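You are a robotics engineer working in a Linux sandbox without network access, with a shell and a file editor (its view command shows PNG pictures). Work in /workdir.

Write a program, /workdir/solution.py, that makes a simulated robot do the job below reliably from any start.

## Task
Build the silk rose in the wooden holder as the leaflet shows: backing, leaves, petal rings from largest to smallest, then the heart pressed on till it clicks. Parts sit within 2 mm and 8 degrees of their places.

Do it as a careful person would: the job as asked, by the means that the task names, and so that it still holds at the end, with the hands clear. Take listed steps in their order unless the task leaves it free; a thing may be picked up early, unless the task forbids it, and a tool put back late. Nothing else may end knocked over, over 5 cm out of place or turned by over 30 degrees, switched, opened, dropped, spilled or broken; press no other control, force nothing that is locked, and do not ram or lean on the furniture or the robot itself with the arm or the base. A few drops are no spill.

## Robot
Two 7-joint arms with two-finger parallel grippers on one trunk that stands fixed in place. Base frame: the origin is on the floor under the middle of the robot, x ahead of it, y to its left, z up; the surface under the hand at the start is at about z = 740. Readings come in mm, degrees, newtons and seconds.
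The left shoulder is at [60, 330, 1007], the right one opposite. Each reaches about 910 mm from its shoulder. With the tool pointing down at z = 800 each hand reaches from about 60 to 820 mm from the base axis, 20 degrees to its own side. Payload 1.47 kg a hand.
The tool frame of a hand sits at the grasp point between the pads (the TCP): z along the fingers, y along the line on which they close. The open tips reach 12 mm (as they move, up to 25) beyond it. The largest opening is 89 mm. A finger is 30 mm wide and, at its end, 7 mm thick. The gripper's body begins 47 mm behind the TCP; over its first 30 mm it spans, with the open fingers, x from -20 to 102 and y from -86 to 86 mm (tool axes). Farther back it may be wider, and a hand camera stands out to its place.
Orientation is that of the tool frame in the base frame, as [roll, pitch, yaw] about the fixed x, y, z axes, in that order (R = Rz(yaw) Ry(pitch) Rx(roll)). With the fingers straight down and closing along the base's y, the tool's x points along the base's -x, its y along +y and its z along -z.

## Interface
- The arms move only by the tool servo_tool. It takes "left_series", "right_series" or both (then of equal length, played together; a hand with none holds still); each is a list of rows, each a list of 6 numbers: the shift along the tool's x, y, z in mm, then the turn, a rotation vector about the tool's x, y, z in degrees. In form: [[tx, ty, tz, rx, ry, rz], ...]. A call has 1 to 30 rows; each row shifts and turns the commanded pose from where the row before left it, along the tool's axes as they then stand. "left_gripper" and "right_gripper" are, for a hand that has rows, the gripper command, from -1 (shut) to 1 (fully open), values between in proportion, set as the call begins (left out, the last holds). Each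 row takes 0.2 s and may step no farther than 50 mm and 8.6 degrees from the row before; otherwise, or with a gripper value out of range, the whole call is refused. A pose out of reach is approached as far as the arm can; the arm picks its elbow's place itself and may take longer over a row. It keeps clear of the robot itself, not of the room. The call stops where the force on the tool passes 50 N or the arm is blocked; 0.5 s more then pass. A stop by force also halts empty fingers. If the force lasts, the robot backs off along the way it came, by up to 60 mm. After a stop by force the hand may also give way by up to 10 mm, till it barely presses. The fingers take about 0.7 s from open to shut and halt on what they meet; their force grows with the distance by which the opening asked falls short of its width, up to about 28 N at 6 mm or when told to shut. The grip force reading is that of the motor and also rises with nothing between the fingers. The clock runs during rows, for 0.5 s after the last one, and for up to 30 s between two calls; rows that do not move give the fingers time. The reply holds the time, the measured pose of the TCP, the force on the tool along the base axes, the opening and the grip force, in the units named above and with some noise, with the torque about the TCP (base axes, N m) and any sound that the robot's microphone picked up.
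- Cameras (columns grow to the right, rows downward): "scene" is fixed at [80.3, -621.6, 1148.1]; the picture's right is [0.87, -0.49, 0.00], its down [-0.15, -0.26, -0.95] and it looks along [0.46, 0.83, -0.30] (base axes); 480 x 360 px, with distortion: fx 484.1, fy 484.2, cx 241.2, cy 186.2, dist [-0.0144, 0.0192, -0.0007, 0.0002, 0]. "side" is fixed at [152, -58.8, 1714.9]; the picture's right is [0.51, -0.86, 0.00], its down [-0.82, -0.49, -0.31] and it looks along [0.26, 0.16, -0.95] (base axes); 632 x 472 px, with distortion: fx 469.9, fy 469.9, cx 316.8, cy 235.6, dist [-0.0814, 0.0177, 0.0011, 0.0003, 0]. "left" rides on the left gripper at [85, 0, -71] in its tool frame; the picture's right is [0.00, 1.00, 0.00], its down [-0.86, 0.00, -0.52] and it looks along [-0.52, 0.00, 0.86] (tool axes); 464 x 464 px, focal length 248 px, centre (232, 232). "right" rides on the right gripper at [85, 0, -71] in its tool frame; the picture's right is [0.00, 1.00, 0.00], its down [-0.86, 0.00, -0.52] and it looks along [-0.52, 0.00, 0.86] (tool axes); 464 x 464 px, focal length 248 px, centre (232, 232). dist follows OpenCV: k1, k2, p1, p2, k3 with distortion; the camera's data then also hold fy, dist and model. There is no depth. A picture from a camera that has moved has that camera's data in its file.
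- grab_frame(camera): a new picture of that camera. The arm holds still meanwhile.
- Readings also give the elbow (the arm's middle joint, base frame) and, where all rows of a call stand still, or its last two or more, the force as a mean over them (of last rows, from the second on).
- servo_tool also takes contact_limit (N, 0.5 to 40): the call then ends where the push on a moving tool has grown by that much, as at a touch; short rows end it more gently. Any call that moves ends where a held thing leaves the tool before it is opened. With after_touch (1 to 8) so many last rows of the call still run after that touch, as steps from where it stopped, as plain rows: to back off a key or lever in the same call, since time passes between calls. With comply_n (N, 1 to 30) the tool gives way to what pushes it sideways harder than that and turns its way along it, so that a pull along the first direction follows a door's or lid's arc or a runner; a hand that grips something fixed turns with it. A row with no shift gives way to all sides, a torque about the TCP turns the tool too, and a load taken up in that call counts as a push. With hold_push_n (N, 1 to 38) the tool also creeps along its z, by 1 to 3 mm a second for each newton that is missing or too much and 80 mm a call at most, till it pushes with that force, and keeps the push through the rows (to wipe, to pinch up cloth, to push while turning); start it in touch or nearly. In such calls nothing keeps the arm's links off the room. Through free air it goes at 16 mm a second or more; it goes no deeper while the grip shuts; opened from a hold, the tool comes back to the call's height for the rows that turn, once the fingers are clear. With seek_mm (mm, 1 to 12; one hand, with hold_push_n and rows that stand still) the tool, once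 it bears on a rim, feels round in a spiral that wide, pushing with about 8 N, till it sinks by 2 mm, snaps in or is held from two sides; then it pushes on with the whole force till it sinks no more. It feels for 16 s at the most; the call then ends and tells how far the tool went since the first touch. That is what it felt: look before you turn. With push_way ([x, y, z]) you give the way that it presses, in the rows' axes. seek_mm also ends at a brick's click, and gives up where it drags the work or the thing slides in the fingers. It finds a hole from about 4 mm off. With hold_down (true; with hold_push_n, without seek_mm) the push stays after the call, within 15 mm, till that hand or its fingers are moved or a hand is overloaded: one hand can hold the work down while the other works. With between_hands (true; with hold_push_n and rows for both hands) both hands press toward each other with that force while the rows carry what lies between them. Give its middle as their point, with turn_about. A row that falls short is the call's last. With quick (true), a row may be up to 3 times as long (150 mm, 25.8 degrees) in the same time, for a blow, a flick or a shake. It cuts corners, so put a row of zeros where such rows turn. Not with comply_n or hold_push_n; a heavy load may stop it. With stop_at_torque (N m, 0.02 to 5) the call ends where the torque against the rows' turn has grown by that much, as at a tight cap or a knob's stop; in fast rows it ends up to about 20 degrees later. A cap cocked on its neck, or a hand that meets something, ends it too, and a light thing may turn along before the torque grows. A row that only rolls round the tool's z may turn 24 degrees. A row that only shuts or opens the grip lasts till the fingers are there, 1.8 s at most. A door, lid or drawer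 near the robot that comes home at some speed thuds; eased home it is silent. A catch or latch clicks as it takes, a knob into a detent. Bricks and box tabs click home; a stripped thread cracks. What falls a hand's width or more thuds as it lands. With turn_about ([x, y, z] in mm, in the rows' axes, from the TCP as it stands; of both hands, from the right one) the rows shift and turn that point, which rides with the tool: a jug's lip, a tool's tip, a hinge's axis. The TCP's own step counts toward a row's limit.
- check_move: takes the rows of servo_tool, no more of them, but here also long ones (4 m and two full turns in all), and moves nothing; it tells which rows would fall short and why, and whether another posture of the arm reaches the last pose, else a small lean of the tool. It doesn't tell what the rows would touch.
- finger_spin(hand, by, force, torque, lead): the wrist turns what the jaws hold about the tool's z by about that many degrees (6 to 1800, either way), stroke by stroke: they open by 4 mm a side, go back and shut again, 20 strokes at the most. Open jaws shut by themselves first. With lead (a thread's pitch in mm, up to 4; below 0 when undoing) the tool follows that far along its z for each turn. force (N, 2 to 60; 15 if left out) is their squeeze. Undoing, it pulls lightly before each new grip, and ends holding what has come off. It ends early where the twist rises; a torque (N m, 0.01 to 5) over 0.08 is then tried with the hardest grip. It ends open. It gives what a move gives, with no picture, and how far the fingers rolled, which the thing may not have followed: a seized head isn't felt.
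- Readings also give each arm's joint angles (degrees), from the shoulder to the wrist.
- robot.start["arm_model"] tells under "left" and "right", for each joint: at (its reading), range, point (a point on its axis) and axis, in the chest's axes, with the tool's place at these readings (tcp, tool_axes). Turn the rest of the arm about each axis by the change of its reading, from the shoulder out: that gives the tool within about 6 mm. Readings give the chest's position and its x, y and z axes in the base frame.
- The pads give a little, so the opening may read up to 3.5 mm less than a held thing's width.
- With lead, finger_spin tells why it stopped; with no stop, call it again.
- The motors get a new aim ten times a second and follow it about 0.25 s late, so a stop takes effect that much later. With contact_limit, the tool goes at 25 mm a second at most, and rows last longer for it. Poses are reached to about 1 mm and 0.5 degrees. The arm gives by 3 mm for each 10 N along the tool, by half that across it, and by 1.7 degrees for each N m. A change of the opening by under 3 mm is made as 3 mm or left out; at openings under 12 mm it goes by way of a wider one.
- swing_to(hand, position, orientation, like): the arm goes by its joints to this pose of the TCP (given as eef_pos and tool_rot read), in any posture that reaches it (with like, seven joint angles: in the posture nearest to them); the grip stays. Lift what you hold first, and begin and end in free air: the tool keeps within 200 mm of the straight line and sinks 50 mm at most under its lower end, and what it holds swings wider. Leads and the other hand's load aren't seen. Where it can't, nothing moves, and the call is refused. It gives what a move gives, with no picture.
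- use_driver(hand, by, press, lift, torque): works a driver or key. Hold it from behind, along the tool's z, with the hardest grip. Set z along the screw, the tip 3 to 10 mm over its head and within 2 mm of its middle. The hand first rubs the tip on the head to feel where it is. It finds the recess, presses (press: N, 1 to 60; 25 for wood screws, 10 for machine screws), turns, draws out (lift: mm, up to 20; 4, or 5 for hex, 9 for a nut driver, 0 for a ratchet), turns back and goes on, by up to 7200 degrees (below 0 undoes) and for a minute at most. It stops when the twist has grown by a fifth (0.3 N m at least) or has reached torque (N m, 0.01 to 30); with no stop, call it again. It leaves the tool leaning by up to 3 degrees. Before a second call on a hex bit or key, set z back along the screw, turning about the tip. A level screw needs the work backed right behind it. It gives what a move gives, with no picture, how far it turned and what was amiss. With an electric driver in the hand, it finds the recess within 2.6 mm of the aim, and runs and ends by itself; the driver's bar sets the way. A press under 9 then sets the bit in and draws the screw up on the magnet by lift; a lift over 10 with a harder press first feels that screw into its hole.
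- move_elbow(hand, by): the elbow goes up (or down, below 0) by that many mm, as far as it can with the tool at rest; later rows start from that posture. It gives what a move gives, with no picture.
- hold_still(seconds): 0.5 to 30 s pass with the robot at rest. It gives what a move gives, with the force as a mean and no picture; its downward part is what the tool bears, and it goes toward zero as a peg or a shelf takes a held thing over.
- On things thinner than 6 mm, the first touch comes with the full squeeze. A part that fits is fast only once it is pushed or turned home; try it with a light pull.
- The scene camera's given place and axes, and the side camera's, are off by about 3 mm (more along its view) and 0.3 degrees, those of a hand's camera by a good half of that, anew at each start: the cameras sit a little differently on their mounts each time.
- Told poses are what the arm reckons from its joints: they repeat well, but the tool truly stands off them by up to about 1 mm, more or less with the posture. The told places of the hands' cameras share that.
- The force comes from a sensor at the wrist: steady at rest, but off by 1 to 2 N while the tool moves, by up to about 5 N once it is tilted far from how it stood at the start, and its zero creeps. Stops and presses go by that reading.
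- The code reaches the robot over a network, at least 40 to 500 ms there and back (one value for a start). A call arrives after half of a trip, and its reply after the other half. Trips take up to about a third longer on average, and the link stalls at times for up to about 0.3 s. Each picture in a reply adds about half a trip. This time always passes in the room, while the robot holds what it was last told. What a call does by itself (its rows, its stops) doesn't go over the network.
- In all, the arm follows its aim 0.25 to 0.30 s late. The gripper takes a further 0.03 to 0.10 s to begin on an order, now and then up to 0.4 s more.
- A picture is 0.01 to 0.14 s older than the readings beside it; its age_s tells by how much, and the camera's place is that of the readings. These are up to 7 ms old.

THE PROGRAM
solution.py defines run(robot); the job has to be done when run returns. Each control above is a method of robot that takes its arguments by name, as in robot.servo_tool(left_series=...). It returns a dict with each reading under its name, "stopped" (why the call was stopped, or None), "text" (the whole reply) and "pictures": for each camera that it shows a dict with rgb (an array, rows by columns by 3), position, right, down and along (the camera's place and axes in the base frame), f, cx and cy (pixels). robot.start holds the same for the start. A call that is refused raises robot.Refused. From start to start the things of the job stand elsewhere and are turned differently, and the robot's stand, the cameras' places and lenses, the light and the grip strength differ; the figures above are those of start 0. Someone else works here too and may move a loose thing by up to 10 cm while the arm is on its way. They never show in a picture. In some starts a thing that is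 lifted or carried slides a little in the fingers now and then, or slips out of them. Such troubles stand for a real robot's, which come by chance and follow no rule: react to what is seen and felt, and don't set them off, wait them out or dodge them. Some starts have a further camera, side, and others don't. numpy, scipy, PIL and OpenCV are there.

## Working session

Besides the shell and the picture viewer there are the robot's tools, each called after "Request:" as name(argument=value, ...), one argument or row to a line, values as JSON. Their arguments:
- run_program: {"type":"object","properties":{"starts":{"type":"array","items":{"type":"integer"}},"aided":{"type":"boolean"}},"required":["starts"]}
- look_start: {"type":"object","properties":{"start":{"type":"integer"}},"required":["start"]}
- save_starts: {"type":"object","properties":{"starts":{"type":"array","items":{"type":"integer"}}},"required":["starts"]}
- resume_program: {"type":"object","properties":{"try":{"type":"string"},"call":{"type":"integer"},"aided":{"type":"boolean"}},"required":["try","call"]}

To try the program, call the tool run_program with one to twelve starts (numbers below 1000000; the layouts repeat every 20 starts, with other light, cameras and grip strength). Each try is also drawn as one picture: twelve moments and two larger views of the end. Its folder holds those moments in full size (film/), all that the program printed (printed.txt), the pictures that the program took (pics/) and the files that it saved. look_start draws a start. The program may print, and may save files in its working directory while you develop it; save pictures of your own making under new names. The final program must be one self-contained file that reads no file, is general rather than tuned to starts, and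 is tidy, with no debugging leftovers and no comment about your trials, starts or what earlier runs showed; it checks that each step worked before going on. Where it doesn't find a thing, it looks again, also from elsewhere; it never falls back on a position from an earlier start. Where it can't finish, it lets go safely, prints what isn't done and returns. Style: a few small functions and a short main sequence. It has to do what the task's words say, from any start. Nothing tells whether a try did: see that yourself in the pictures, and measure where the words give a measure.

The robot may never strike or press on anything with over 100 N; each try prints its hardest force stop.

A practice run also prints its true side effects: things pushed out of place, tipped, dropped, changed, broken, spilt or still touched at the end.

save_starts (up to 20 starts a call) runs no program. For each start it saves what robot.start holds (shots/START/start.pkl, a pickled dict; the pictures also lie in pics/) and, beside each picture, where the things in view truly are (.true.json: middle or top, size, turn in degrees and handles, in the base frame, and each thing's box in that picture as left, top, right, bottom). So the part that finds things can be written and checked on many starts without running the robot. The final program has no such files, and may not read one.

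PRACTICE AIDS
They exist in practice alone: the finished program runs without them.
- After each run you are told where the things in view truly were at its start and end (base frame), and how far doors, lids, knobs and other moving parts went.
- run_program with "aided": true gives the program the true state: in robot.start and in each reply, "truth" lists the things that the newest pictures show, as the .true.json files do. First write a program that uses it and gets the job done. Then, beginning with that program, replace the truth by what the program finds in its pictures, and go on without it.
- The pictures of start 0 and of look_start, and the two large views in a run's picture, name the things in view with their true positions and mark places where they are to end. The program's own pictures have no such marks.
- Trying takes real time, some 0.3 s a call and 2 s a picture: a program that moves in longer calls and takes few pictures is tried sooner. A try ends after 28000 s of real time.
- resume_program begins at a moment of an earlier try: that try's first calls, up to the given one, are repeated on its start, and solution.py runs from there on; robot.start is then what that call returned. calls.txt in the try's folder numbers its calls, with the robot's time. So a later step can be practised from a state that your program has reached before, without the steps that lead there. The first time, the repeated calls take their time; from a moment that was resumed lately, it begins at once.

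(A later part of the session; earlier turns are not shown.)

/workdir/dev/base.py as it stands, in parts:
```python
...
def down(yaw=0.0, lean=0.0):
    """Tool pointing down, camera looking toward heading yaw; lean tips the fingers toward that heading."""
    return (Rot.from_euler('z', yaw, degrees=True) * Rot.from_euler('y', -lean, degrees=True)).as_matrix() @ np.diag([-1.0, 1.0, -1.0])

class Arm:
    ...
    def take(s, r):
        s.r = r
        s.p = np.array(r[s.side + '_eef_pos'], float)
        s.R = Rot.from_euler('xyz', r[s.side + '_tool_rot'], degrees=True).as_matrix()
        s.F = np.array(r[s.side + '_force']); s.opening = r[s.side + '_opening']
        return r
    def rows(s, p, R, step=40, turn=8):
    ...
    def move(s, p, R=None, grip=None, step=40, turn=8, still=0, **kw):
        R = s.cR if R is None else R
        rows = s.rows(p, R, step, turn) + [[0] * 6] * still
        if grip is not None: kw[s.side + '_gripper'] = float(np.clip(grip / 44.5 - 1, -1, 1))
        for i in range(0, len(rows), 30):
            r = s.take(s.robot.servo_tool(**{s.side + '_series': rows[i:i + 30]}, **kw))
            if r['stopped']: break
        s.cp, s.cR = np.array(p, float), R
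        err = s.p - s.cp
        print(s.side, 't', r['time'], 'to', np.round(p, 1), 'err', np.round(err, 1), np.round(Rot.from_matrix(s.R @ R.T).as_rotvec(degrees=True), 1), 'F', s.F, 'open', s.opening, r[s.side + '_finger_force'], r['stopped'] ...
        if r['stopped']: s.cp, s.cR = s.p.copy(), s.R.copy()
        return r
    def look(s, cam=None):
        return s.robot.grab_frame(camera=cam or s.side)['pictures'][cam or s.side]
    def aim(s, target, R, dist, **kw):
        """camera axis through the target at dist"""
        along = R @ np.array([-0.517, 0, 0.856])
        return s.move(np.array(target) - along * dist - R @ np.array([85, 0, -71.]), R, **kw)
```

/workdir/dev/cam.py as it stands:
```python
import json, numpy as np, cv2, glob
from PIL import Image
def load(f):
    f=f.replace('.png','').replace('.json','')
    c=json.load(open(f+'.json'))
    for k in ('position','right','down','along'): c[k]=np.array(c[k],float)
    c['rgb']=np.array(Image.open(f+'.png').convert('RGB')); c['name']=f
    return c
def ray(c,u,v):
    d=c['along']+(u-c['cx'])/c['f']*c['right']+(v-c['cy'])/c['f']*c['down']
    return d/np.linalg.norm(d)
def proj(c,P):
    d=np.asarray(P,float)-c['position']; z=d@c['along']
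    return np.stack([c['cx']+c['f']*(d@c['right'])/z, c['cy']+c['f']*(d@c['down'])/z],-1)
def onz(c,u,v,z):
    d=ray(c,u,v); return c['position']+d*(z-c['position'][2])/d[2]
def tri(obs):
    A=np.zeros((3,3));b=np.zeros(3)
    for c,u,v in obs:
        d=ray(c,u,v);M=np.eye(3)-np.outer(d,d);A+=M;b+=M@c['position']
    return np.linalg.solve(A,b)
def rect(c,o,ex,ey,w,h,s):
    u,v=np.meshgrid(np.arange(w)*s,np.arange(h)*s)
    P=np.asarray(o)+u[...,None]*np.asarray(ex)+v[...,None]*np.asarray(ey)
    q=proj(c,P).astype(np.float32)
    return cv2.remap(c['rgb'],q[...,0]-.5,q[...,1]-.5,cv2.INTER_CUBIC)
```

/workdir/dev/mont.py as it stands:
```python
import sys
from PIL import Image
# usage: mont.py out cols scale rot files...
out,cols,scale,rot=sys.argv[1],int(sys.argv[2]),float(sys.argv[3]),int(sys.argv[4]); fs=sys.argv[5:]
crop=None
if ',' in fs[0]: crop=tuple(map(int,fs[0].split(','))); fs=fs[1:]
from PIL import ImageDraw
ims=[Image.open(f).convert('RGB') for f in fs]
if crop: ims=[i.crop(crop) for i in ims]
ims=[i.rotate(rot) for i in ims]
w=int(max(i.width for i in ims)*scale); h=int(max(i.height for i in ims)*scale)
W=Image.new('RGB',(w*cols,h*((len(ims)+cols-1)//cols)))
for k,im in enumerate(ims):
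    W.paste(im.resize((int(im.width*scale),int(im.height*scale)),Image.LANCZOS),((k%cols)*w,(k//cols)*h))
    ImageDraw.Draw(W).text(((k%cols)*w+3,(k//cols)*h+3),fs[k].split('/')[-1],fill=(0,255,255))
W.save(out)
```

View /workdir/v/a.jpg

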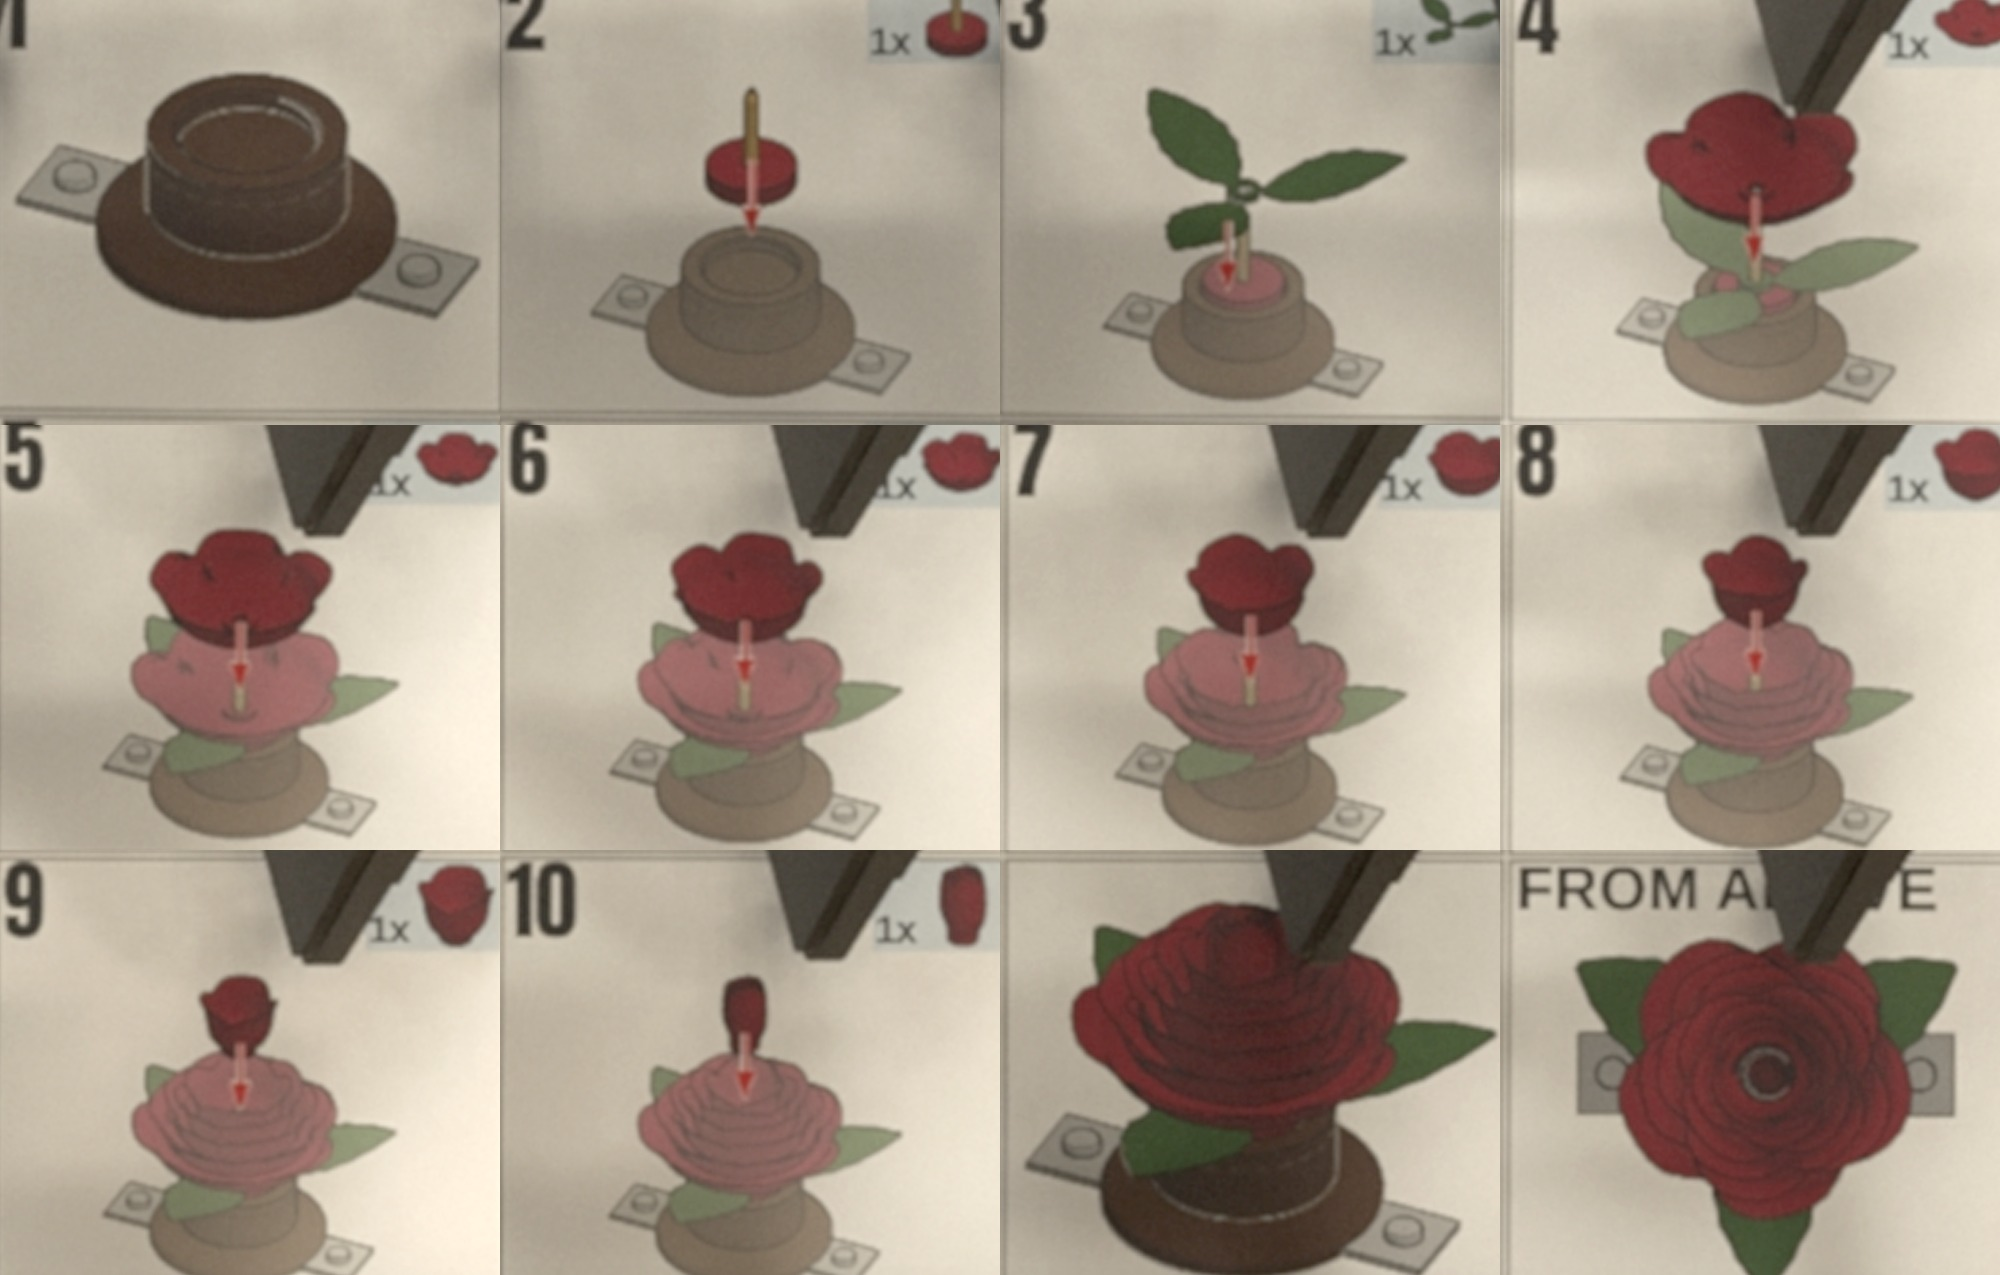

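```bash
cd /workdir; python3 dev/mont.py v/a.jpg 5 1.1 0 20,100,300,340 $(ls runs/003_start0/pics/*left.png | sed -n '14,41p'); python3 -c "
from PIL import Image; import numpy as np
a=np.array(Image.open('v/a.jpg'))/255.; Image.fromarray((a**.6*255).astype('uint8')).save('v/a.jpg',quality=90)"
```

```text
(no output)
```

View /workdir/v/a.jpg

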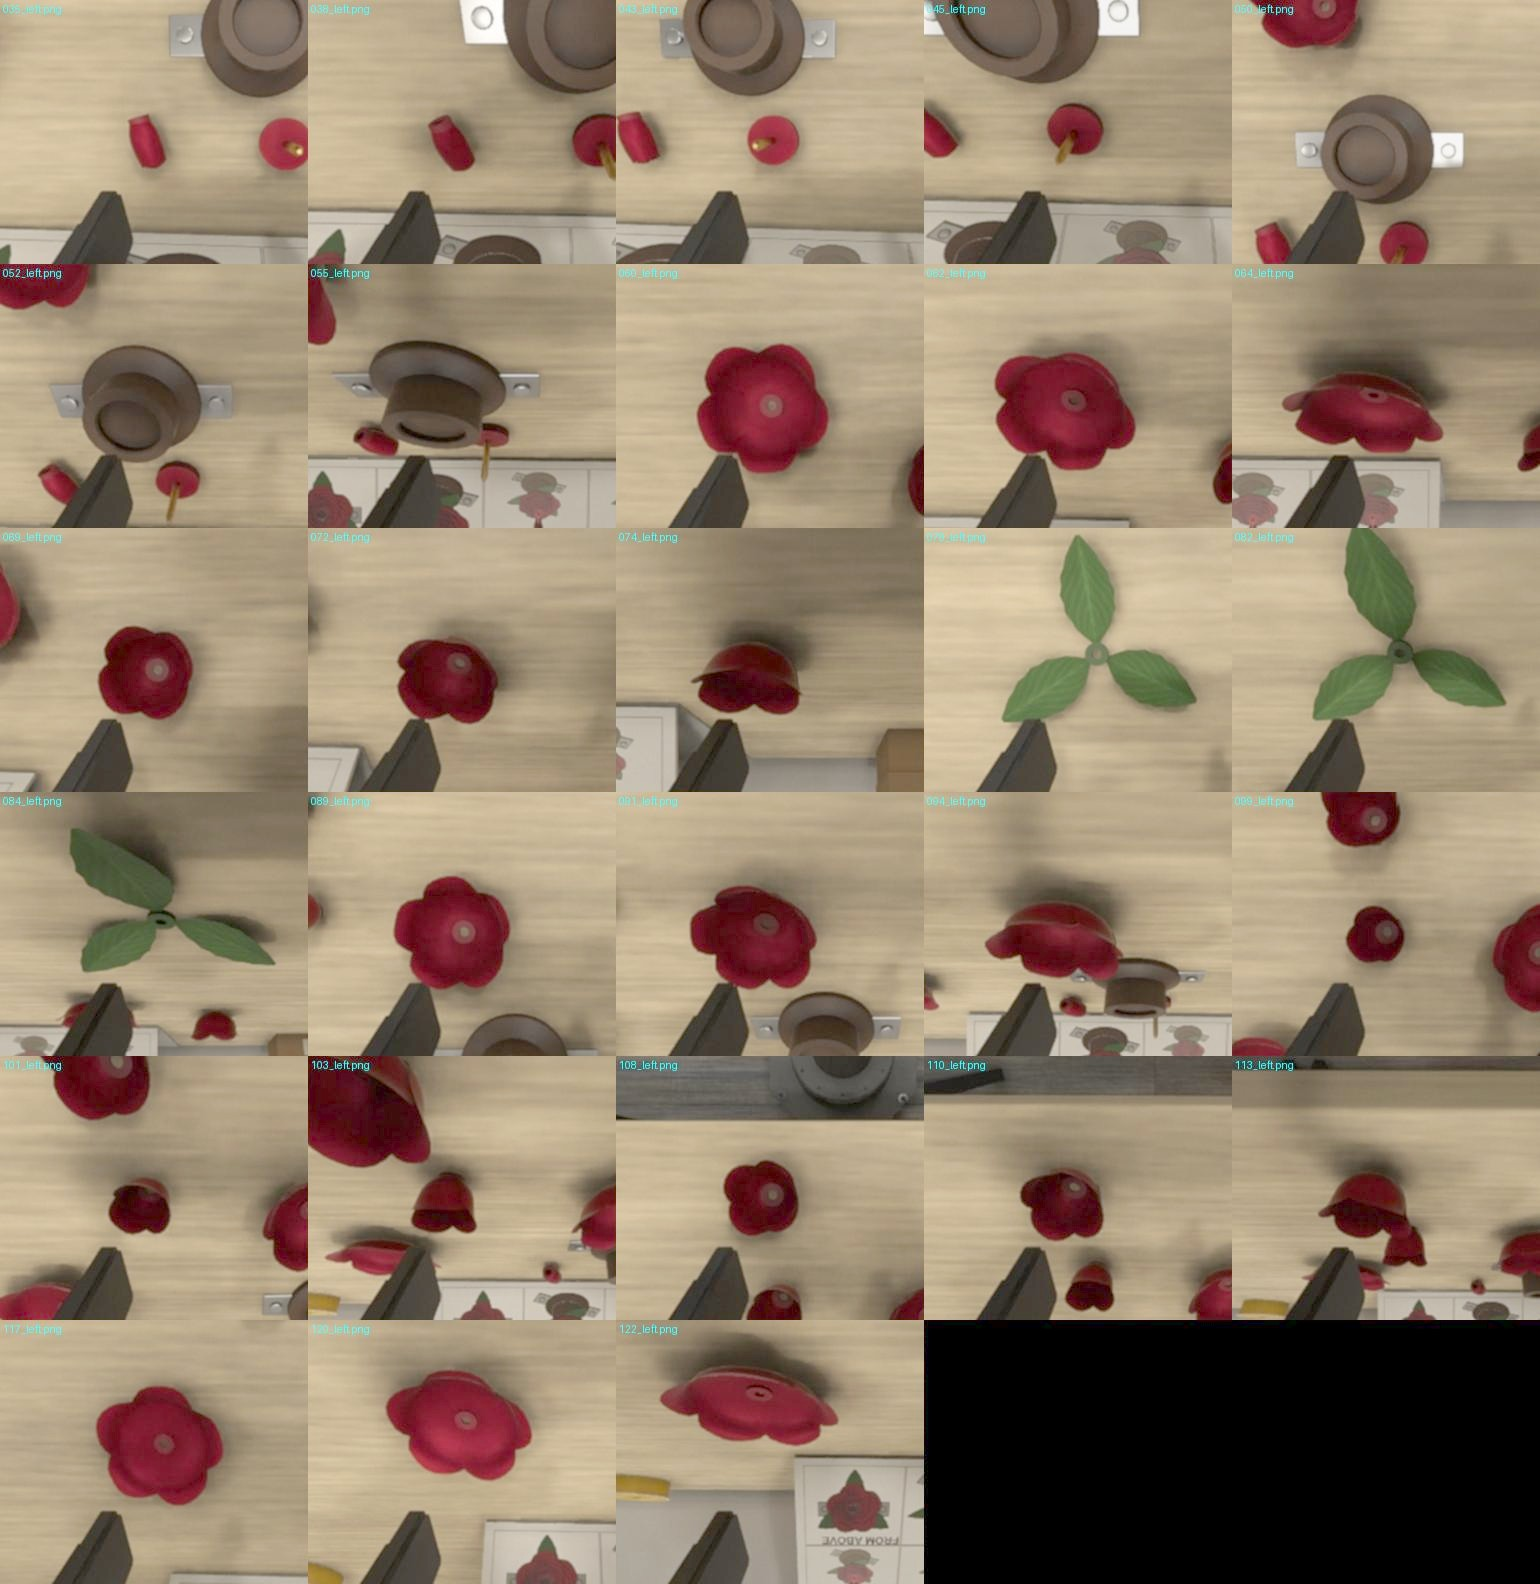

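```bash
cd /workdir; python3 -c "
from PIL import Image; import numpy as np
L=[('003','038',(110,190,190,270)),('003','045',(115,185,195,265)),('003','055',(130,235,210,315)),('003','103',(100,195,180,275)),('003','101',(105,195,185,275)),('003','074',(85,180,195,290)),('003','084',(125,175,205,255)),('002','015',(35,55,115,135)),('002','015',(155,60,235,140))]
W=Image.new('RGB',(1440,1440))
for k,(r,n,b) in enumerate(L):
    im=Image.open(f'runs/{r}_start0/pics/{n}_left.png').crop(b).resize((480,480),Image.NEAREST).rotate(180)
    W.paste(im,(k%3*480,k//3*480))
a=np.array(W)/255.; Image.fromarray((a**.6*255).astype('uint8')).save('v/a.jpg',quality=92)
a=np.array(Image.open('runs/003_start0/pics/069_left.png'));print(a[232,102:118].tolist())
"
```

```text
[[157, 135, 99], [156, 134, 98], [154, 134, 96], [154, 133, 96], [154, 133, 98], [155, 135, 100], [148, 127, 95], [119, 94, 69], [85, 50, 35], [65, 18, 12], [63, 6, 8], [65, 5, 9], [63, 4, 9], [59, 2, 8], [55, 2, 7], [53, 4, 7]]
```

View /workdir/v/a.jpg

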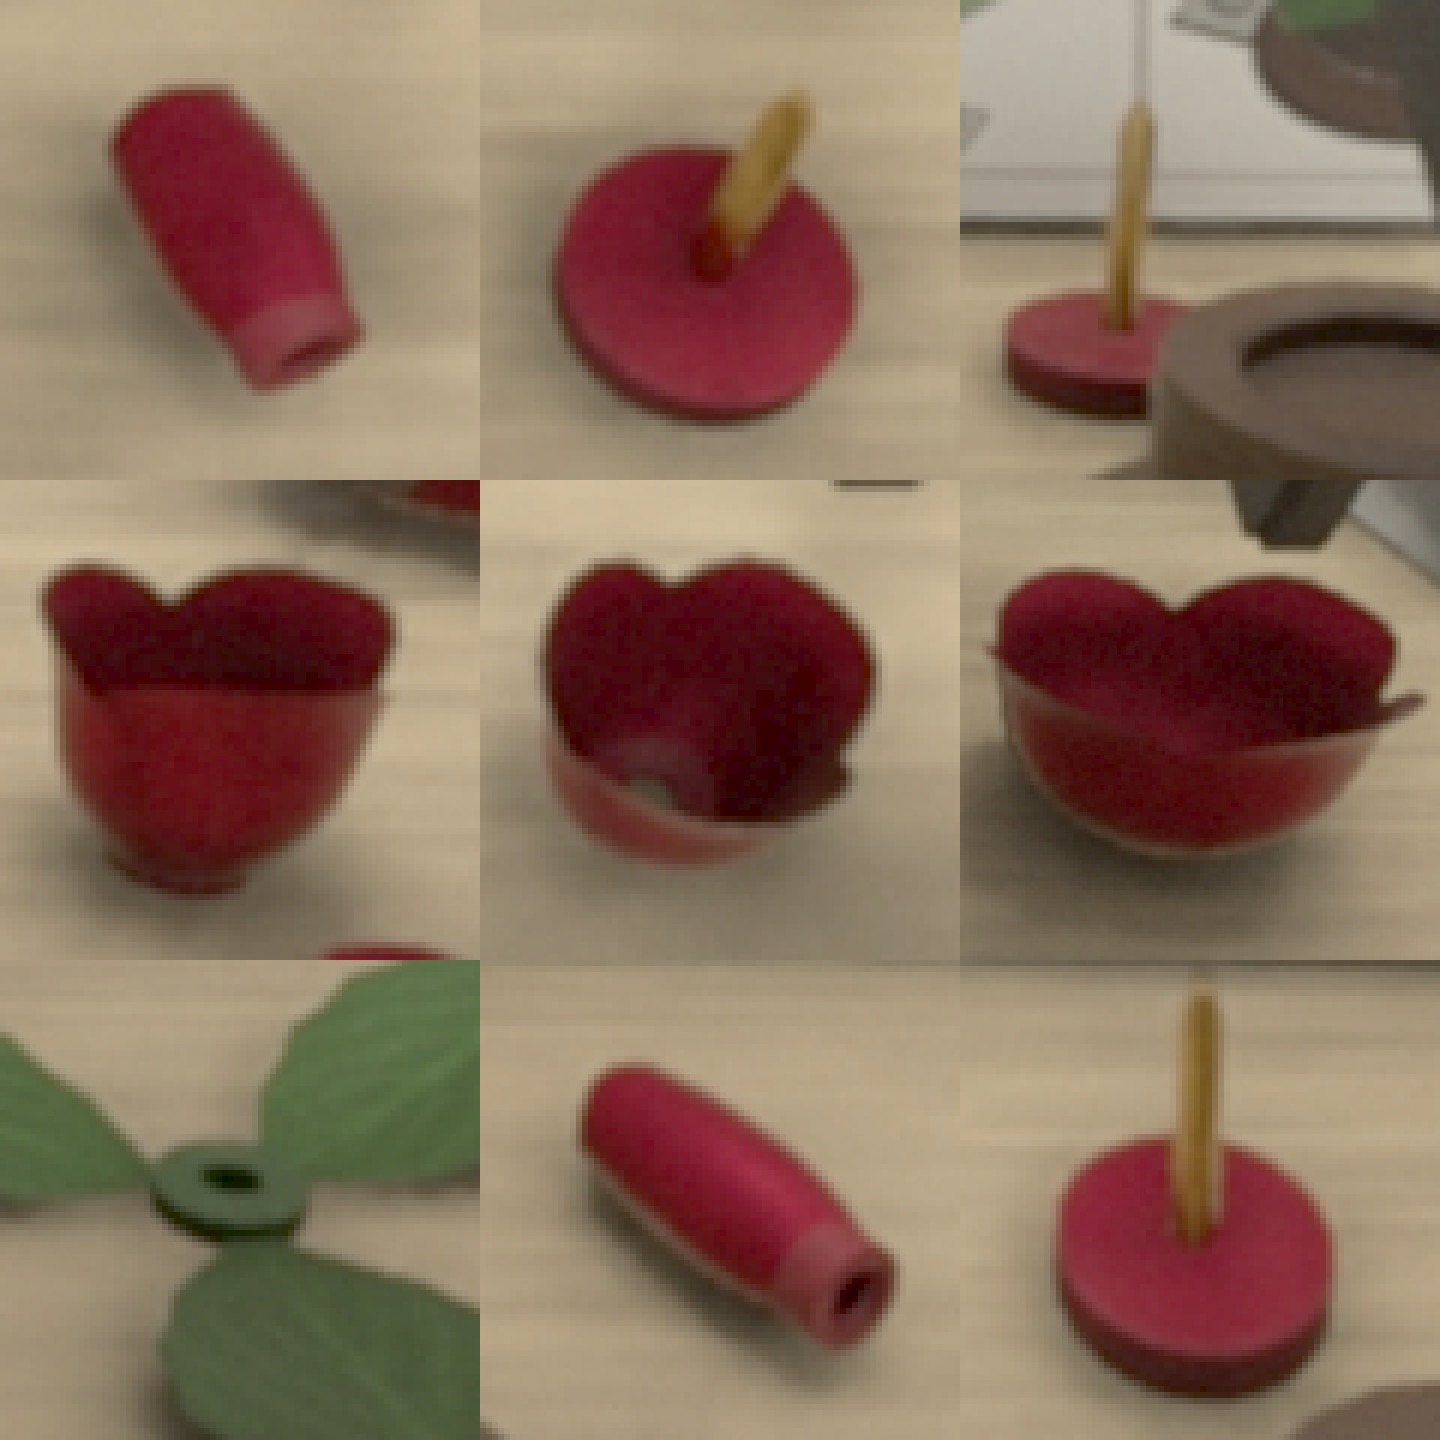

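```bash
cd /workdir; python3 - <<'EOF'
s=open('dev/base.py').read()
s=s.replace("        R = s.cR if R is None else R\n","        R = s.cR if R is None else R\n        s.cp, s.cR = s.p.copy(), s.R.copy()\n")
open('dev/base.py','w').write(s)
EOF
cat dev/base.py > solution.py; cat >> solution.py <<'EOF'
def run(robot):
    L, Rr = Arm(robot,'left'), Arm(robot,'right')
    T = {t['name']: np.array(t['centre']) for t in robot.start['truth']}
    T['holder']=np.array([510,108,760.])
    Rr.move([400,-400,1000], down())
    for A, sg, names in ((L,1,['rose heart','brooch backing','holder','large petal ring','smallish petal ring','leaf collar','medium petal ring']),(Rr,-1,['smallest petal ring','small petal ring','largest petal ring'])):
      for h in (0,90,180):
        for n in names:
            near = n in ('rose heart','brooch backing')
            print(n,h)
            R=down(sg*h)
            if not (near and h<180):
                A.move(np.r_[T[n][:2],875]-R@[85,0,-71], R); A.look()
            A.aim(T[n]*[1,1,0]+[0,0,752], down(sg*h,0 if near else 25), 150); A.look()
            A.move(A.p*[1,1,0]+[0,0,830], R)
        A.move([400,sg*150,850], down(sg*min(h+90,180)))
      A.move([400,sg*100,850], down(sg*60))
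      print('fine')
      for tgt in ([450,sg*60,850],[450,sg*60,820],[451,sg*60,820],[450,sg*60+1,820],[450,sg*60+1,800]):
        A.move(tgt); A.move(tgt); A.move(tgt); A.take(robot.hold_still(seconds=1)); print('held',A.p-tgt)
      A.move([350,sg*400,950], down(sg*60))
EOF
```

```text
(no output)
```

Request:
run_program(
  starts=[0],
  aided=true,
)

```text
start 0: the program ran to its end; ended at 277 s after 193 calls; force stops 0; side effects: none; picture: runs/004_start0/film.png
truly, at the start (base frame, mm): brooch backing middle [581.0, 116.0, 760.0], turned -103.0 degrees; leaf collar middle [398.0, 362.0, 747.0], turned 36.0 degrees; largest petal ring middle [517.0, -104.0, 750.0], turned -103.0 degrees; large petal ring middle [540.0, 285.0, 752.0], turned 175.0 degrees; medium petal ring middle [428.0, 69.0, 753.0], turned 155.0 degrees; smallish petal ring middle [578.0, 391.0, 754.0], turned 70.0 degrees; small petal ring middle [348.0, -31.0, 754.0], turned -145.0 degrees; smallest petal ring middle [414.0, -26.0, 753.0], turned -165.0 degrees; rose heart middle [580.0, 34.0, 750.0], turned 18.0 degrees; leaflet middle [736.0, 99.0, 873.0], turned -91.0 degrees
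truly, at the end (base frame, mm): brooch backing middle [581.0, 116.0, 760.0], turned -103.0 degrees; leaf collar middle [398.0, 362.0, 747.0], turned 36.0 degrees; largest petal ring middle [517.0, -104.0, 750.0], turned -103.0 degrees; large petal ring middle [540.0, 285.0, 752.0], turned 175.0 degrees; medium petal ring middle [428.0, 69.0, 753.0], turned 155.0 degrees; small petal ring middle [348.0, -31.0, 754.0], turned -145.0 degrees; smallest petal ring middle [414.0, -26.0, 753.0], turned -165.0 degrees; rose heart middle [580.0, 34.0, 750.0], turned 18.0 degrees
st petal ring 180
right t 238.3 to [ 432. -104.  804.] err [ 0.8 -0.6 -1.2] [-0. -0. -0.] F [-0.4  0.2  0.1] open 88.9 0.0 None None
right t 240.3 to [ 534.5 -104.   807.2] err [-0.4  0.3 -0.1] [0.3 0.2 0.1] F [ 0.4  0.1 -0.2] open 88.9 0.0 None None
right t 242.6 to [ 534.1 -103.7  830. ] err [ 0.3 -0.8  0.3] [ 0.1  0.  -0. ] F [-0.2 -0.3 -0.4] open 88.9 0.0 None None
right t 244.2 to [ 400 -150  850] err [-0.1  0.8 -0.1] [-0.2 -0.3  0.1] F [-0.4 -0.2 -0.1] open 88.9 0.0 None None
right t 248.1 to [ 400 -100  850] err [ 0.1  0.1 -0.3] [ 0.2  0.2 -0.1] F [ 0.  -0.1 -0.1] open 88.9 0.0 None None
fine
right t 249.3 to [450 -60 850] err [ 0.  -0.3 -0.2] [-0.3  0.1 -0.2] F [0.4 0.1 0. ] open 88.9 0.1 None None
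right t 250.3 to [450 -60 850] err [-0.3 -0.1 -0.3] [-0.2 -0.1  0.3] F [ 0.1 -0.1 -0.1] open 88.9 0.1 None None
right t 251.4 to [450 -60 850] err [-0.1  0.8  0.4] [ 0.4 -0.  -0. ] F [-0.3  0.1 -0.1] open 88.9 0.1 None None
held [0.3 0.7 0.6]
right t 254.3 to [450 -60 820] err [ 0.1  0.4 -0.3] [-0.1  0.1 -0. ] F [0.2 0.1 0.5] open 88.9 0.1 None None
right t 255.4 to [450 -60 820] err [-0.5 -0.2 -0.5] [-0.1  0.1 -0. ] F [-0.2 -0.1 -0.3] open 88.9 0.1 None None
right t 256.5 to [450 -60 820] err [ 0.6 -0.8  0.7] [-0.   0.1 -0.1] F [-0.2  0.   0.3] open 88.9 0.1 None None
held [ 0.5 -0.7  0.6]
right t 259.4 to [451 -60 820] err [-0.2  0.   0.6] [ 0.4 -0.2 -0.1] F [ 0.  -0.4 -0.1] open 88.9 0.2 None None
right t 260.5 to [451 -60 820] err [ 0.1  0.1 -0.5] [-0.1  0.1 -0. ] F [-0.3 -0.2  0.3] open 88.9 0.0 None None
right t 261.5 to [451 -60 820] err [ 0.   0.1 -0.5] [-0.1  0.1 -0. ] F [-0.1 -0.4  0.1] open 88.9 0.0 None None
held [ 0.1  0.1 -0.4]
right t 264.4 to [450 -59 820] err [-0.2 -0.6  0.8] [-0.1  0.1 -0. ] F [-0.3 -0.3  0.4] open 88.9 0.1 None None
right t 265.5 to [450 -59 820] err [ 0.7  0.6 -0.5] [-0.1  0.1 -0. ] F [-0.2  0.   0.3] open 88.9 0.0 None None
right t 266.6 to [450 -59 820] err [-0.8  0.  -0.3] [-0.1  0.1 -0. ] F [-0.4 -0.2 -0.1] open 88.9 0.1 None None
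held [-0.8  0.  -0.4]
right t 269.7 to [450 -59 800] err [-0.2 -0.1 -0.1] [-0.1 -0.3 -0.1] F [ 0.1 -0.1 -0.1] open 88.9 0.0 None None
right t 270.7 to [450 -59 800] err [-0.2  0.   0.1] [-0.  -0.4 -0.1] F [-0.2 -0.3  0. ] open 88.9 0.1 None None
right t 271.8 to [450 -59 800] err [ 0.5 -0.3  0.3] [ 0.3  0.1 -0.1] F [-0.3 -0.3  0.2] open 88.9 0.1 None None
held [ 0.4 -0.3  0.2]
right t 277.2 to [ 350 -400  950] err [3.5 0.3 0.8] [-0.1  0.   0.4] F [-0.1 -0.3 -0.1] open 88.9 0.1 None None
```

```bash
cd /workdir; grep -E "err \[" runs/004_start0/printed.txt | python3 -c "
import sys,re,numpy as np
for l in sys.stdin:
    e=np.array(re.search(r'err \[(.*?)\]',l).group(1).split(),float)
    if abs(e).max()>2: print(l[:120])
"
python3 -c "
from PIL import Image
W=Image.new('RGB',(8*232,5*200))
for i in range(20):
    for j,c in enumerate(['left','right']):
        k=2*i+j; W.paste(Image.open(f'shots/{i}/pics/000_{c}.png').resize((232,232)).crop((0,0,232,200)),(k%8*232,k//8*200))
W.save('v/a.jpg',quality=88)"
```

```text
right t 277.2 to [ 350 -400  950] err [3.5 0.3 0.8] [-0.1  0.   0.4] F [-0.1 -0.3 -0.1] open 88.9 0.1 None None
```

View /workdir/v/a.jpg

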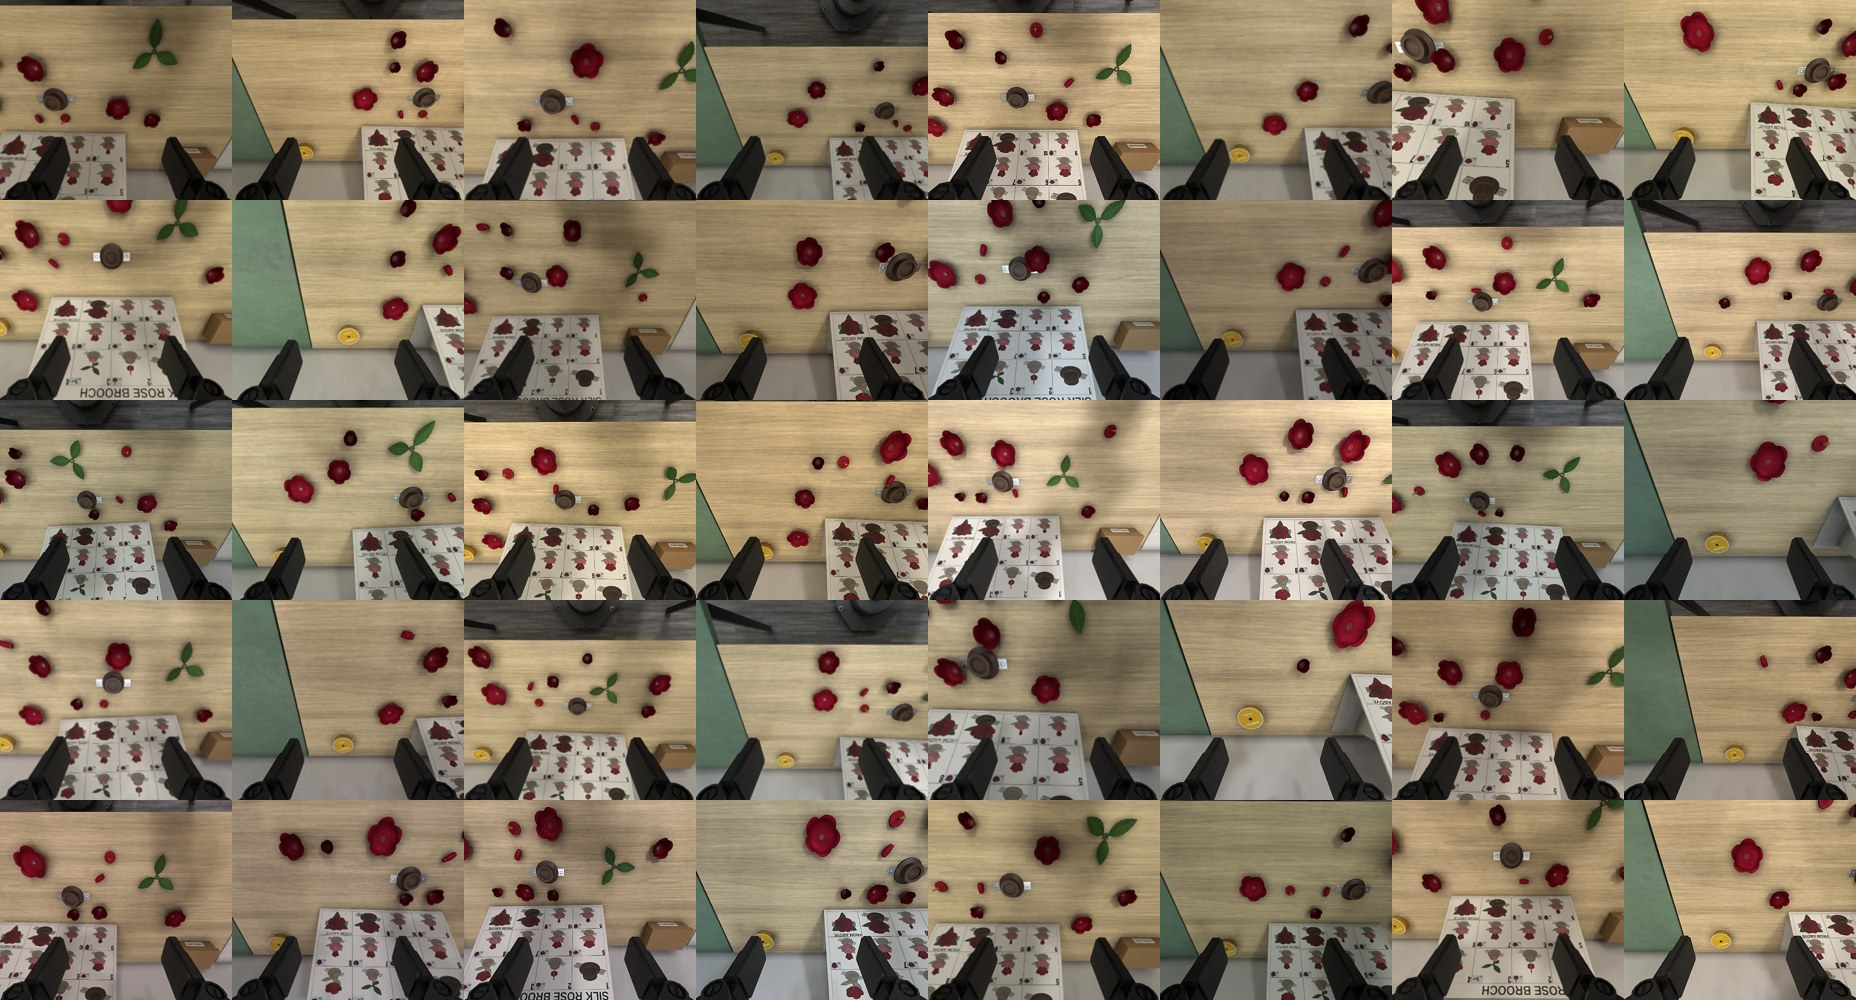

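```bash
cd /workdir/dev; cat > shape.py <<'EOF'
from cam import *
import pickle, sys
from scipy.spatial import cKDTree
from scipy.spatial.transform import Rotation as Rot
from scipy.interpolate import CubicSpline
from scipy.ndimage import map_coordinates

def lathe(prof, n=160, m=None):
    prof=np.array(prof,float); out=[]
    th=np.linspace(0,2*np.pi,n,endpoint=False)
    for k,(a,b) in enumerate(zip(prof[:-1],prof[1:])):
        rz=np.linspace(a,b,m[k] if m else 12)
        out.append(np.stack([np.outer(rz[:,0],np.cos(th)),np.outer(rz[:,0],np.sin(th)),np.repeat(rz[:,1:],n,1)],-1).reshape(-1,3))
    return np.vstack(out)
def ring(n,q):
    # q: r1..r4, z1..z4, a, b, c, twist
    u=np.linspace(-1,1,500//n)[:,None]; t=np.linspace(0,1,110)[None]
    s=t*(1-q[8]*u**2-q[9]*u**4)
    kn=[0,.35,.6,.8,1]
    r=CubicSpline(kn,np.r_[6,q[:4]])(s)*(1-q[10]*u**2*s); z=CubicSpline(kn,np.r_[1.5,q[4:8]])(s)
    P=[]
    for k in range(n):
        th=(u+2*k)*np.pi/n
        P.append(np.stack([r*np.cos(th),r*np.sin(th),z],-1).reshape(-1,3))
    return np.vstack(P+[lathe([(0,0),(6.4,0),(6.4,2.5)],80,[14,5])])
def leaf(q):
    t=np.linspace(0,1,140)[None]; u=np.linspace(-1,1,61)[:,None]
    r=q[0]+t*(q[1]-q[0]); w=CubicSpline([0,.15,.4,.7,1],np.r_[q[2:6],.5])(t)*u
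    z=CubicSpline([0,.33,.66,1],np.r_[1.5,q[6:9]])(t)+q[9]*abs(w)
    P=np.stack([r+0*u,w,z],-1).reshape(-1,3)
    return np.vstack([Rot.from_euler('z',120*k,degrees=True).apply(P) for k in range(3)]+[lathe([(0,0),(6.4,0),(6.4,2.5)],80,[14,5])])
def heart(q):
    z=np.linspace(q[0],q[1],10); r=CubicSpline([0,.3,.6,1],q[3:7])(np.linspace(0,1,10))
    return lathe([(0,0),(q[2],0),(q[2],q[0])]+list(zip(r,z))+[(0,q[1])],140,[16,12,2]+[8]*9+[18])
def backing(q): return lathe([(0,q[1]),(q[0],q[1]),(q[0],0)],240,[40,16])
def holder(q): return lathe([(q[0],0),(q[0],q[1]),(q[2],q[1]),(q[2],q[3]),(0,q[3])],400,[14,30,60,50])

def edges(c,P,kind,reach=6):
    """P world points. returns idx, normals, target uv"""
    d=P-c['position']
    if (d@c['along']).min()<30: return None
    uv=proj(c,P)-.5
    lo=np.floor(uv.min(0))-8; sz=(np.ceil(uv.max(0))+8-lo).astype(int)
    if sz.max()>500: return None
    ij=np.round(uv-lo).astype(int); m=np.zeros(sz[::-1],np.uint8); m[ij[:,1],ij[:,0]]=1
    m=cv2.morphologyEx(m,cv2.MORPH_CLOSE,np.ones((3,3),np.uint8))
    cs=np.vstack([k[:,0] for k in cv2.findContours(m,cv2.RETR_EXTERNAL,cv2.CHAIN_APPROX_NONE)[0]])
    gy,gx=np.gradient(cv2.GaussianBlur(m.astype(np.float32),(0,0),1.8))
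    n=-np.stack([gx[cs[:,1],cs[:,0]],gy[cs[:,1],cs[:,0]]],1); n/=np.linalg.norm(n,axis=1,keepdims=True)+1e-9
    near=np.flatnonzero(cv2.erode(m,np.ones((5,5),np.uint8))[ij[:,1],ij[:,0]]==0)
    idx=near[cKDTree(uv[near]).query(cs+lo+2.5*n)[1]]
    s=np.arange(-reach-3,reach+3.01,.5)
    S=(uv[idx,None]+s[None,:,None]*n[:,None]).astype(np.float32)
    pr=cv2.remap(c['rgb'].astype(np.float32),S[...,0],S[...,1],cv2.INTER_LINEAR)
    R,G,B=pr[...,0],pr[...,1],pr[...,2]
    ins={'red':(R-G)/(R+G+10)>.27,'green':G>R*1.05,'brown':G<70}[kind]
    cross=ins[:,:-1]&~ins[:,1:]; cross[:,:6]=False; cross[:,-6:]=False
    k=np.argmin(np.where(cross,abs(s[:-1]+.25),99),1); rows=np.arange(len(k)); ok=cross[rows,k]
    k=np.clip(k,5,len(s)-7); w=pr[rows[:,None],k[:,None]+np.arange(-5,7)]
    a,b=w[:,:2].mean(1),w[:,-2:].mean(1); dd=a-b
    f=np.clip(((w-b[:,None])*dd[:,None]).sum(2)/((dd**2).sum(1)[:,None]+1e-6),0,1)
    off=s[k-5]-.25+.5*f.sum(1)
    ok&=(b[:,1]>50)&((b[:,0]-b[:,1])/(b[:,0]+b[:,1]+1)<.15)&(S.min((1,2))>0)&(S.max((1,2))<463)&(np.linalg.norm(dd,axis=1)>40)
    if kind=='brown': ok&=(a[:,0]>1.2*a[:,1])&(a[:,0]<2*a[:,1])&(a[:,0]>25)
    return idx[ok],n[ok],(uv[idx]+off[:,None]*n+.5)[ok],uv[idx]+.5

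def fixcam(c,x):
    A=np.stack([c['right'],c['down'],c['along']],1); A2=A@Rot.from_rotvec(x[3:6],degrees=True).as_matrix()
    return dict(c,position=c['position']+A@x[:3],right=A2[:,0],down=A2[:,1],along=A2[:,2],f=c['f']*(1+x[6]/100))
def rq(R,H,cup): 
    return [6+(R-6)*cup,6+(R-6)*.72,6+(R-6)*.85,R,H*(.2+ (.5-cup)*0),H*.5,H*.78,H,.12,.1,0]
M={'largest':(lambda q:ring(5,q),rq(44,19,.42),'red',[517,-104,740,0,0,-103-90]),
'large':(lambda q:ring(5,q),rq(38,23,.45),'red',[540,285,740,0,0,0]),
'medium':(lambda q:ring(5,q),rq(32.5,26,.48),'red',[428,69,740,0,0,0]),
'smallish':(lambda q:ring(4,q),rq(27,28,.5),'red',[578,391,740,0,0,0]),
'small':(lambda q:ring(4,q),rq(22,28,.55),'red',[348,-31,740,0,0,0]),
'smallest':(lambda q:ring(3,q),rq(17,27,.6),'red',[414,-26,740,0,0,0]),
'leaf':(leaf,[5,65,1.5,10,13.5,9.5,4,9,15,0],'green',[388,375,740,0,0,36-90]),
'heart':(heart,[5,32,6.3,6,8.5,9.5,7.5],'red',[565,29,750,0,90,18]),
'backing':(backing,[16,6],'red',[581,116,740,0,0,0]),
'holder':(holder,[35,5,23,28],'brown',[510,108,740,0,0,0])}
def place(P,x): return P@Rot.from_euler('xyz',x[3:],degrees=True).as_matrix().T+x[:3]
if __name__=='__main__':
    cams=[load(f) for f in sorted(glob.glob('../runs/004_start0/pics/*t.png'))[2:]+sorted(glob.glob('../runs/003_start0/pics/*left.png'))[13:]]
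    Q={k:np.array(v[1],float) for k,v in M.items()}; X={k:np.array(v[3],float) for k,v in M.items()}; C={'left':np.zeros(7),'right':np.zeros(7)}
    V={k:[c for c in cams if np.linalg.norm(c['position']-X[k][:3])<190 and abs(proj(c,X[k][:3])-[232,180]).max()<150] for k in M}
    side=lambda c:c['name'].split('_')[-1]
    for k in list(M)[:6]:
        best=[]
        for yaw in range(0,120,6):
            X[k][5]=yaw; P=place(M[k][0](Q[k]),X[k]); e=0
            for c in V[k][:5]:
                i,n,t,al=edges(c,P,'red'); e+=np.mean(np.minimum(abs(((proj(c,P[i])-t)*n).sum(1)),5)**2)
            best.append((e,yaw))
        X[k][5]=min(best)[1]
    for it in range(14):
        cols={};N=14
        for k in M: cols[k]=N; N+=6+len(Q[k])
        H=np.zeros((N,N));g=np.zeros(N);rep={}
        for k in M:
            f=M[k][0]; x=np.r_[X[k],Q[k]]; P=place(f(x[6:]),x[:6]); dP=[]
            for j in range(len(x)):
                y=x.copy(); y[j]+=1e-3; dP.append(place(f(y[6:]),y[:6]))
            rr=[]
            for c0 in V[k]:
                cx=C[side(c0)]; c=fixcam(c0,cx); e=edges(c,P,M[k][2],8 if it<4 else 3)
                if e is None or len(e[0])<20: continue
                i,n,t,al=e; res=lambda c,P:((proj(c,P[i])-t)*n).sum(1); r=res(c,P); J=np.zeros((len(r),N))
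                for j in range(len(x)): J[:,cols[k]+j]=(res(c,dP[j])-r)/1e-3
                for j in range(7): J[:,j+7*(side(c0)=='right')]=(res(fixcam(c0,cx+np.eye(7)[j]*1e-3),P)-r)/1e-3
                w=1/(1+(r/(3 if it<4 else 1))**2); H+=J.T@(J*w[:,None]); g+=J.T@(w*r); rr.append(np.median(abs(r)))
            rep[k]=(len(rr),np.round(np.mean(rr),2))
            pw=np.r_[0,0,1e5,1e5,1e5,0,np.full(len(Q[k]),.3)]
            if k=='heart': pw[:6]=[0,0,0,1e5,0,0]
            sl=slice(cols[k],cols[k]+len(x)); H[sl,sl]+=np.diag(pw); g[sl]+=pw*(x-np.r_[M[k][3],M[k][1]])
        d=-np.linalg.solve(H+np.eye(N)*3,g)
        C['left']+=d[:7];C['right']+=d[7:14]
        for k in M: X[k]+=d[cols[k]:cols[k]+6]; Q[k]+=d[cols[k]+6:cols[k]+6+len(Q[k])]
    np.set_printoptions(suppress=True,precision=2,linewidth=200)
    print(C)
    for k in M: print(k,rep[k],X[k],Q[k])
    pickle.dump((X,Q,C),open('shape.pkl','wb'))
    W=np.zeros((10*190,9*190,3),np.uint8)
    for a,k in enumerate(M):
        P=place(M[k][0](Q[k]),X[k])
        for b,c0 in enumerate(sorted(V[k],key=lambda c:np.linalg.norm(c['position']-X[k][:3]))[:9]):
            c=fixcam(c0,C[side(c0)]); i,n,t,al=edges(c,P,M[k][2]); m=(al.max(0)+al.min(0))/2; s=175/np.ptp(al,axis=0).max()
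            im=cv2.warpAffine(c['rgb'],np.array([[s,0,95-s*(m[0]-.5)],[0,s,95-s*(m[1]-.5)]]),(190,190),flags=cv2.INTER_CUBIC)
            for p in np.round((al[::2]-m)*s+95).astype(int): im[p[1],p[0]]=(0,255,255)
            W[a*190:a*190+190,b*190:b*190+190]=im
    Image.fromarray(W).save('../v/a.jpg',quality=90)
EOF
time python3 shape.py
```

```text
{'left': array([-0.09, -0.43, -0.89, -0.11,  0.1 , -0.16, -0.05]), 'right': array([-0.5 , -1.11,  1.37, -0.3 ,  0.19, -0.01, -1.36])}
largest (9, np.float64(0.7)) [ 517.83 -104.36  740.     -0.     -0.     97.98] [22.38 32.65 38.56 43.53  3.17 10.34 14.47 17.85  0.25  0.01  0.05]
large (9, np.float64(0.54)) [540.5  283.71 740.    -0.     0.     3.35] [20.75 28.   30.66 37.3   5.38 11.44 17.29 21.13  0.11  0.17 -0.07]
medium (15, np.float64(0.46)) [427.72  68.62 740.     0.     0.    40.29] [19.73 25.22 26.71 31.53  5.28 14.42 19.59 23.74  0.03  0.27 -0.07]
smallish (13, np.float64(0.61)) [578.73 389.76 740.     0.     0.   122.46] [18.05 20.64 21.62 26.59  8.2  14.7  20.1  26.09  0.06  0.14 -0.07]
small (15, np.float64(0.64)) [347.26 -30.53 740.     0.    -0.    54.63] [13.23 16.68 18.4  21.61  6.4  13.64 20.53 26.79  0.11  0.03  0.04]
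smallest (15, np.float64(0.67)) [414.05 -25.52 740.     0.    -0.    63.62] [ 7.8  12.77 12.97 15.98  2.43 13.48 19.62 26.04  0.04  0.11 -0.13]
leaf (9, np.float64(0.37)) [389.51 373.27 740.     0.     0.   -54.11] [ 6.97 64.06  2.04  9.59 14.79 11.8  10.45 14.96 13.5  -0.44]
heart (10, np.float64(0.29)) [565.16  27.42 749.89   0.    92.39  17.2 ] [ 4.94 29.47  5.88  6.57  8.22  8.31  6.89]
backing (14, np.float64(0.21)) [580.91 114.54 740.     0.     0.    -0.46] [15.8   6.67]
holder (20, np.float64(0.28)) [517.11  99.17 740.     0.    -0.    -1.95] [35.9   2.68 23.71 28.83]
real	0m25.674s
user	0m43.124s
sys	0m0.301s
```

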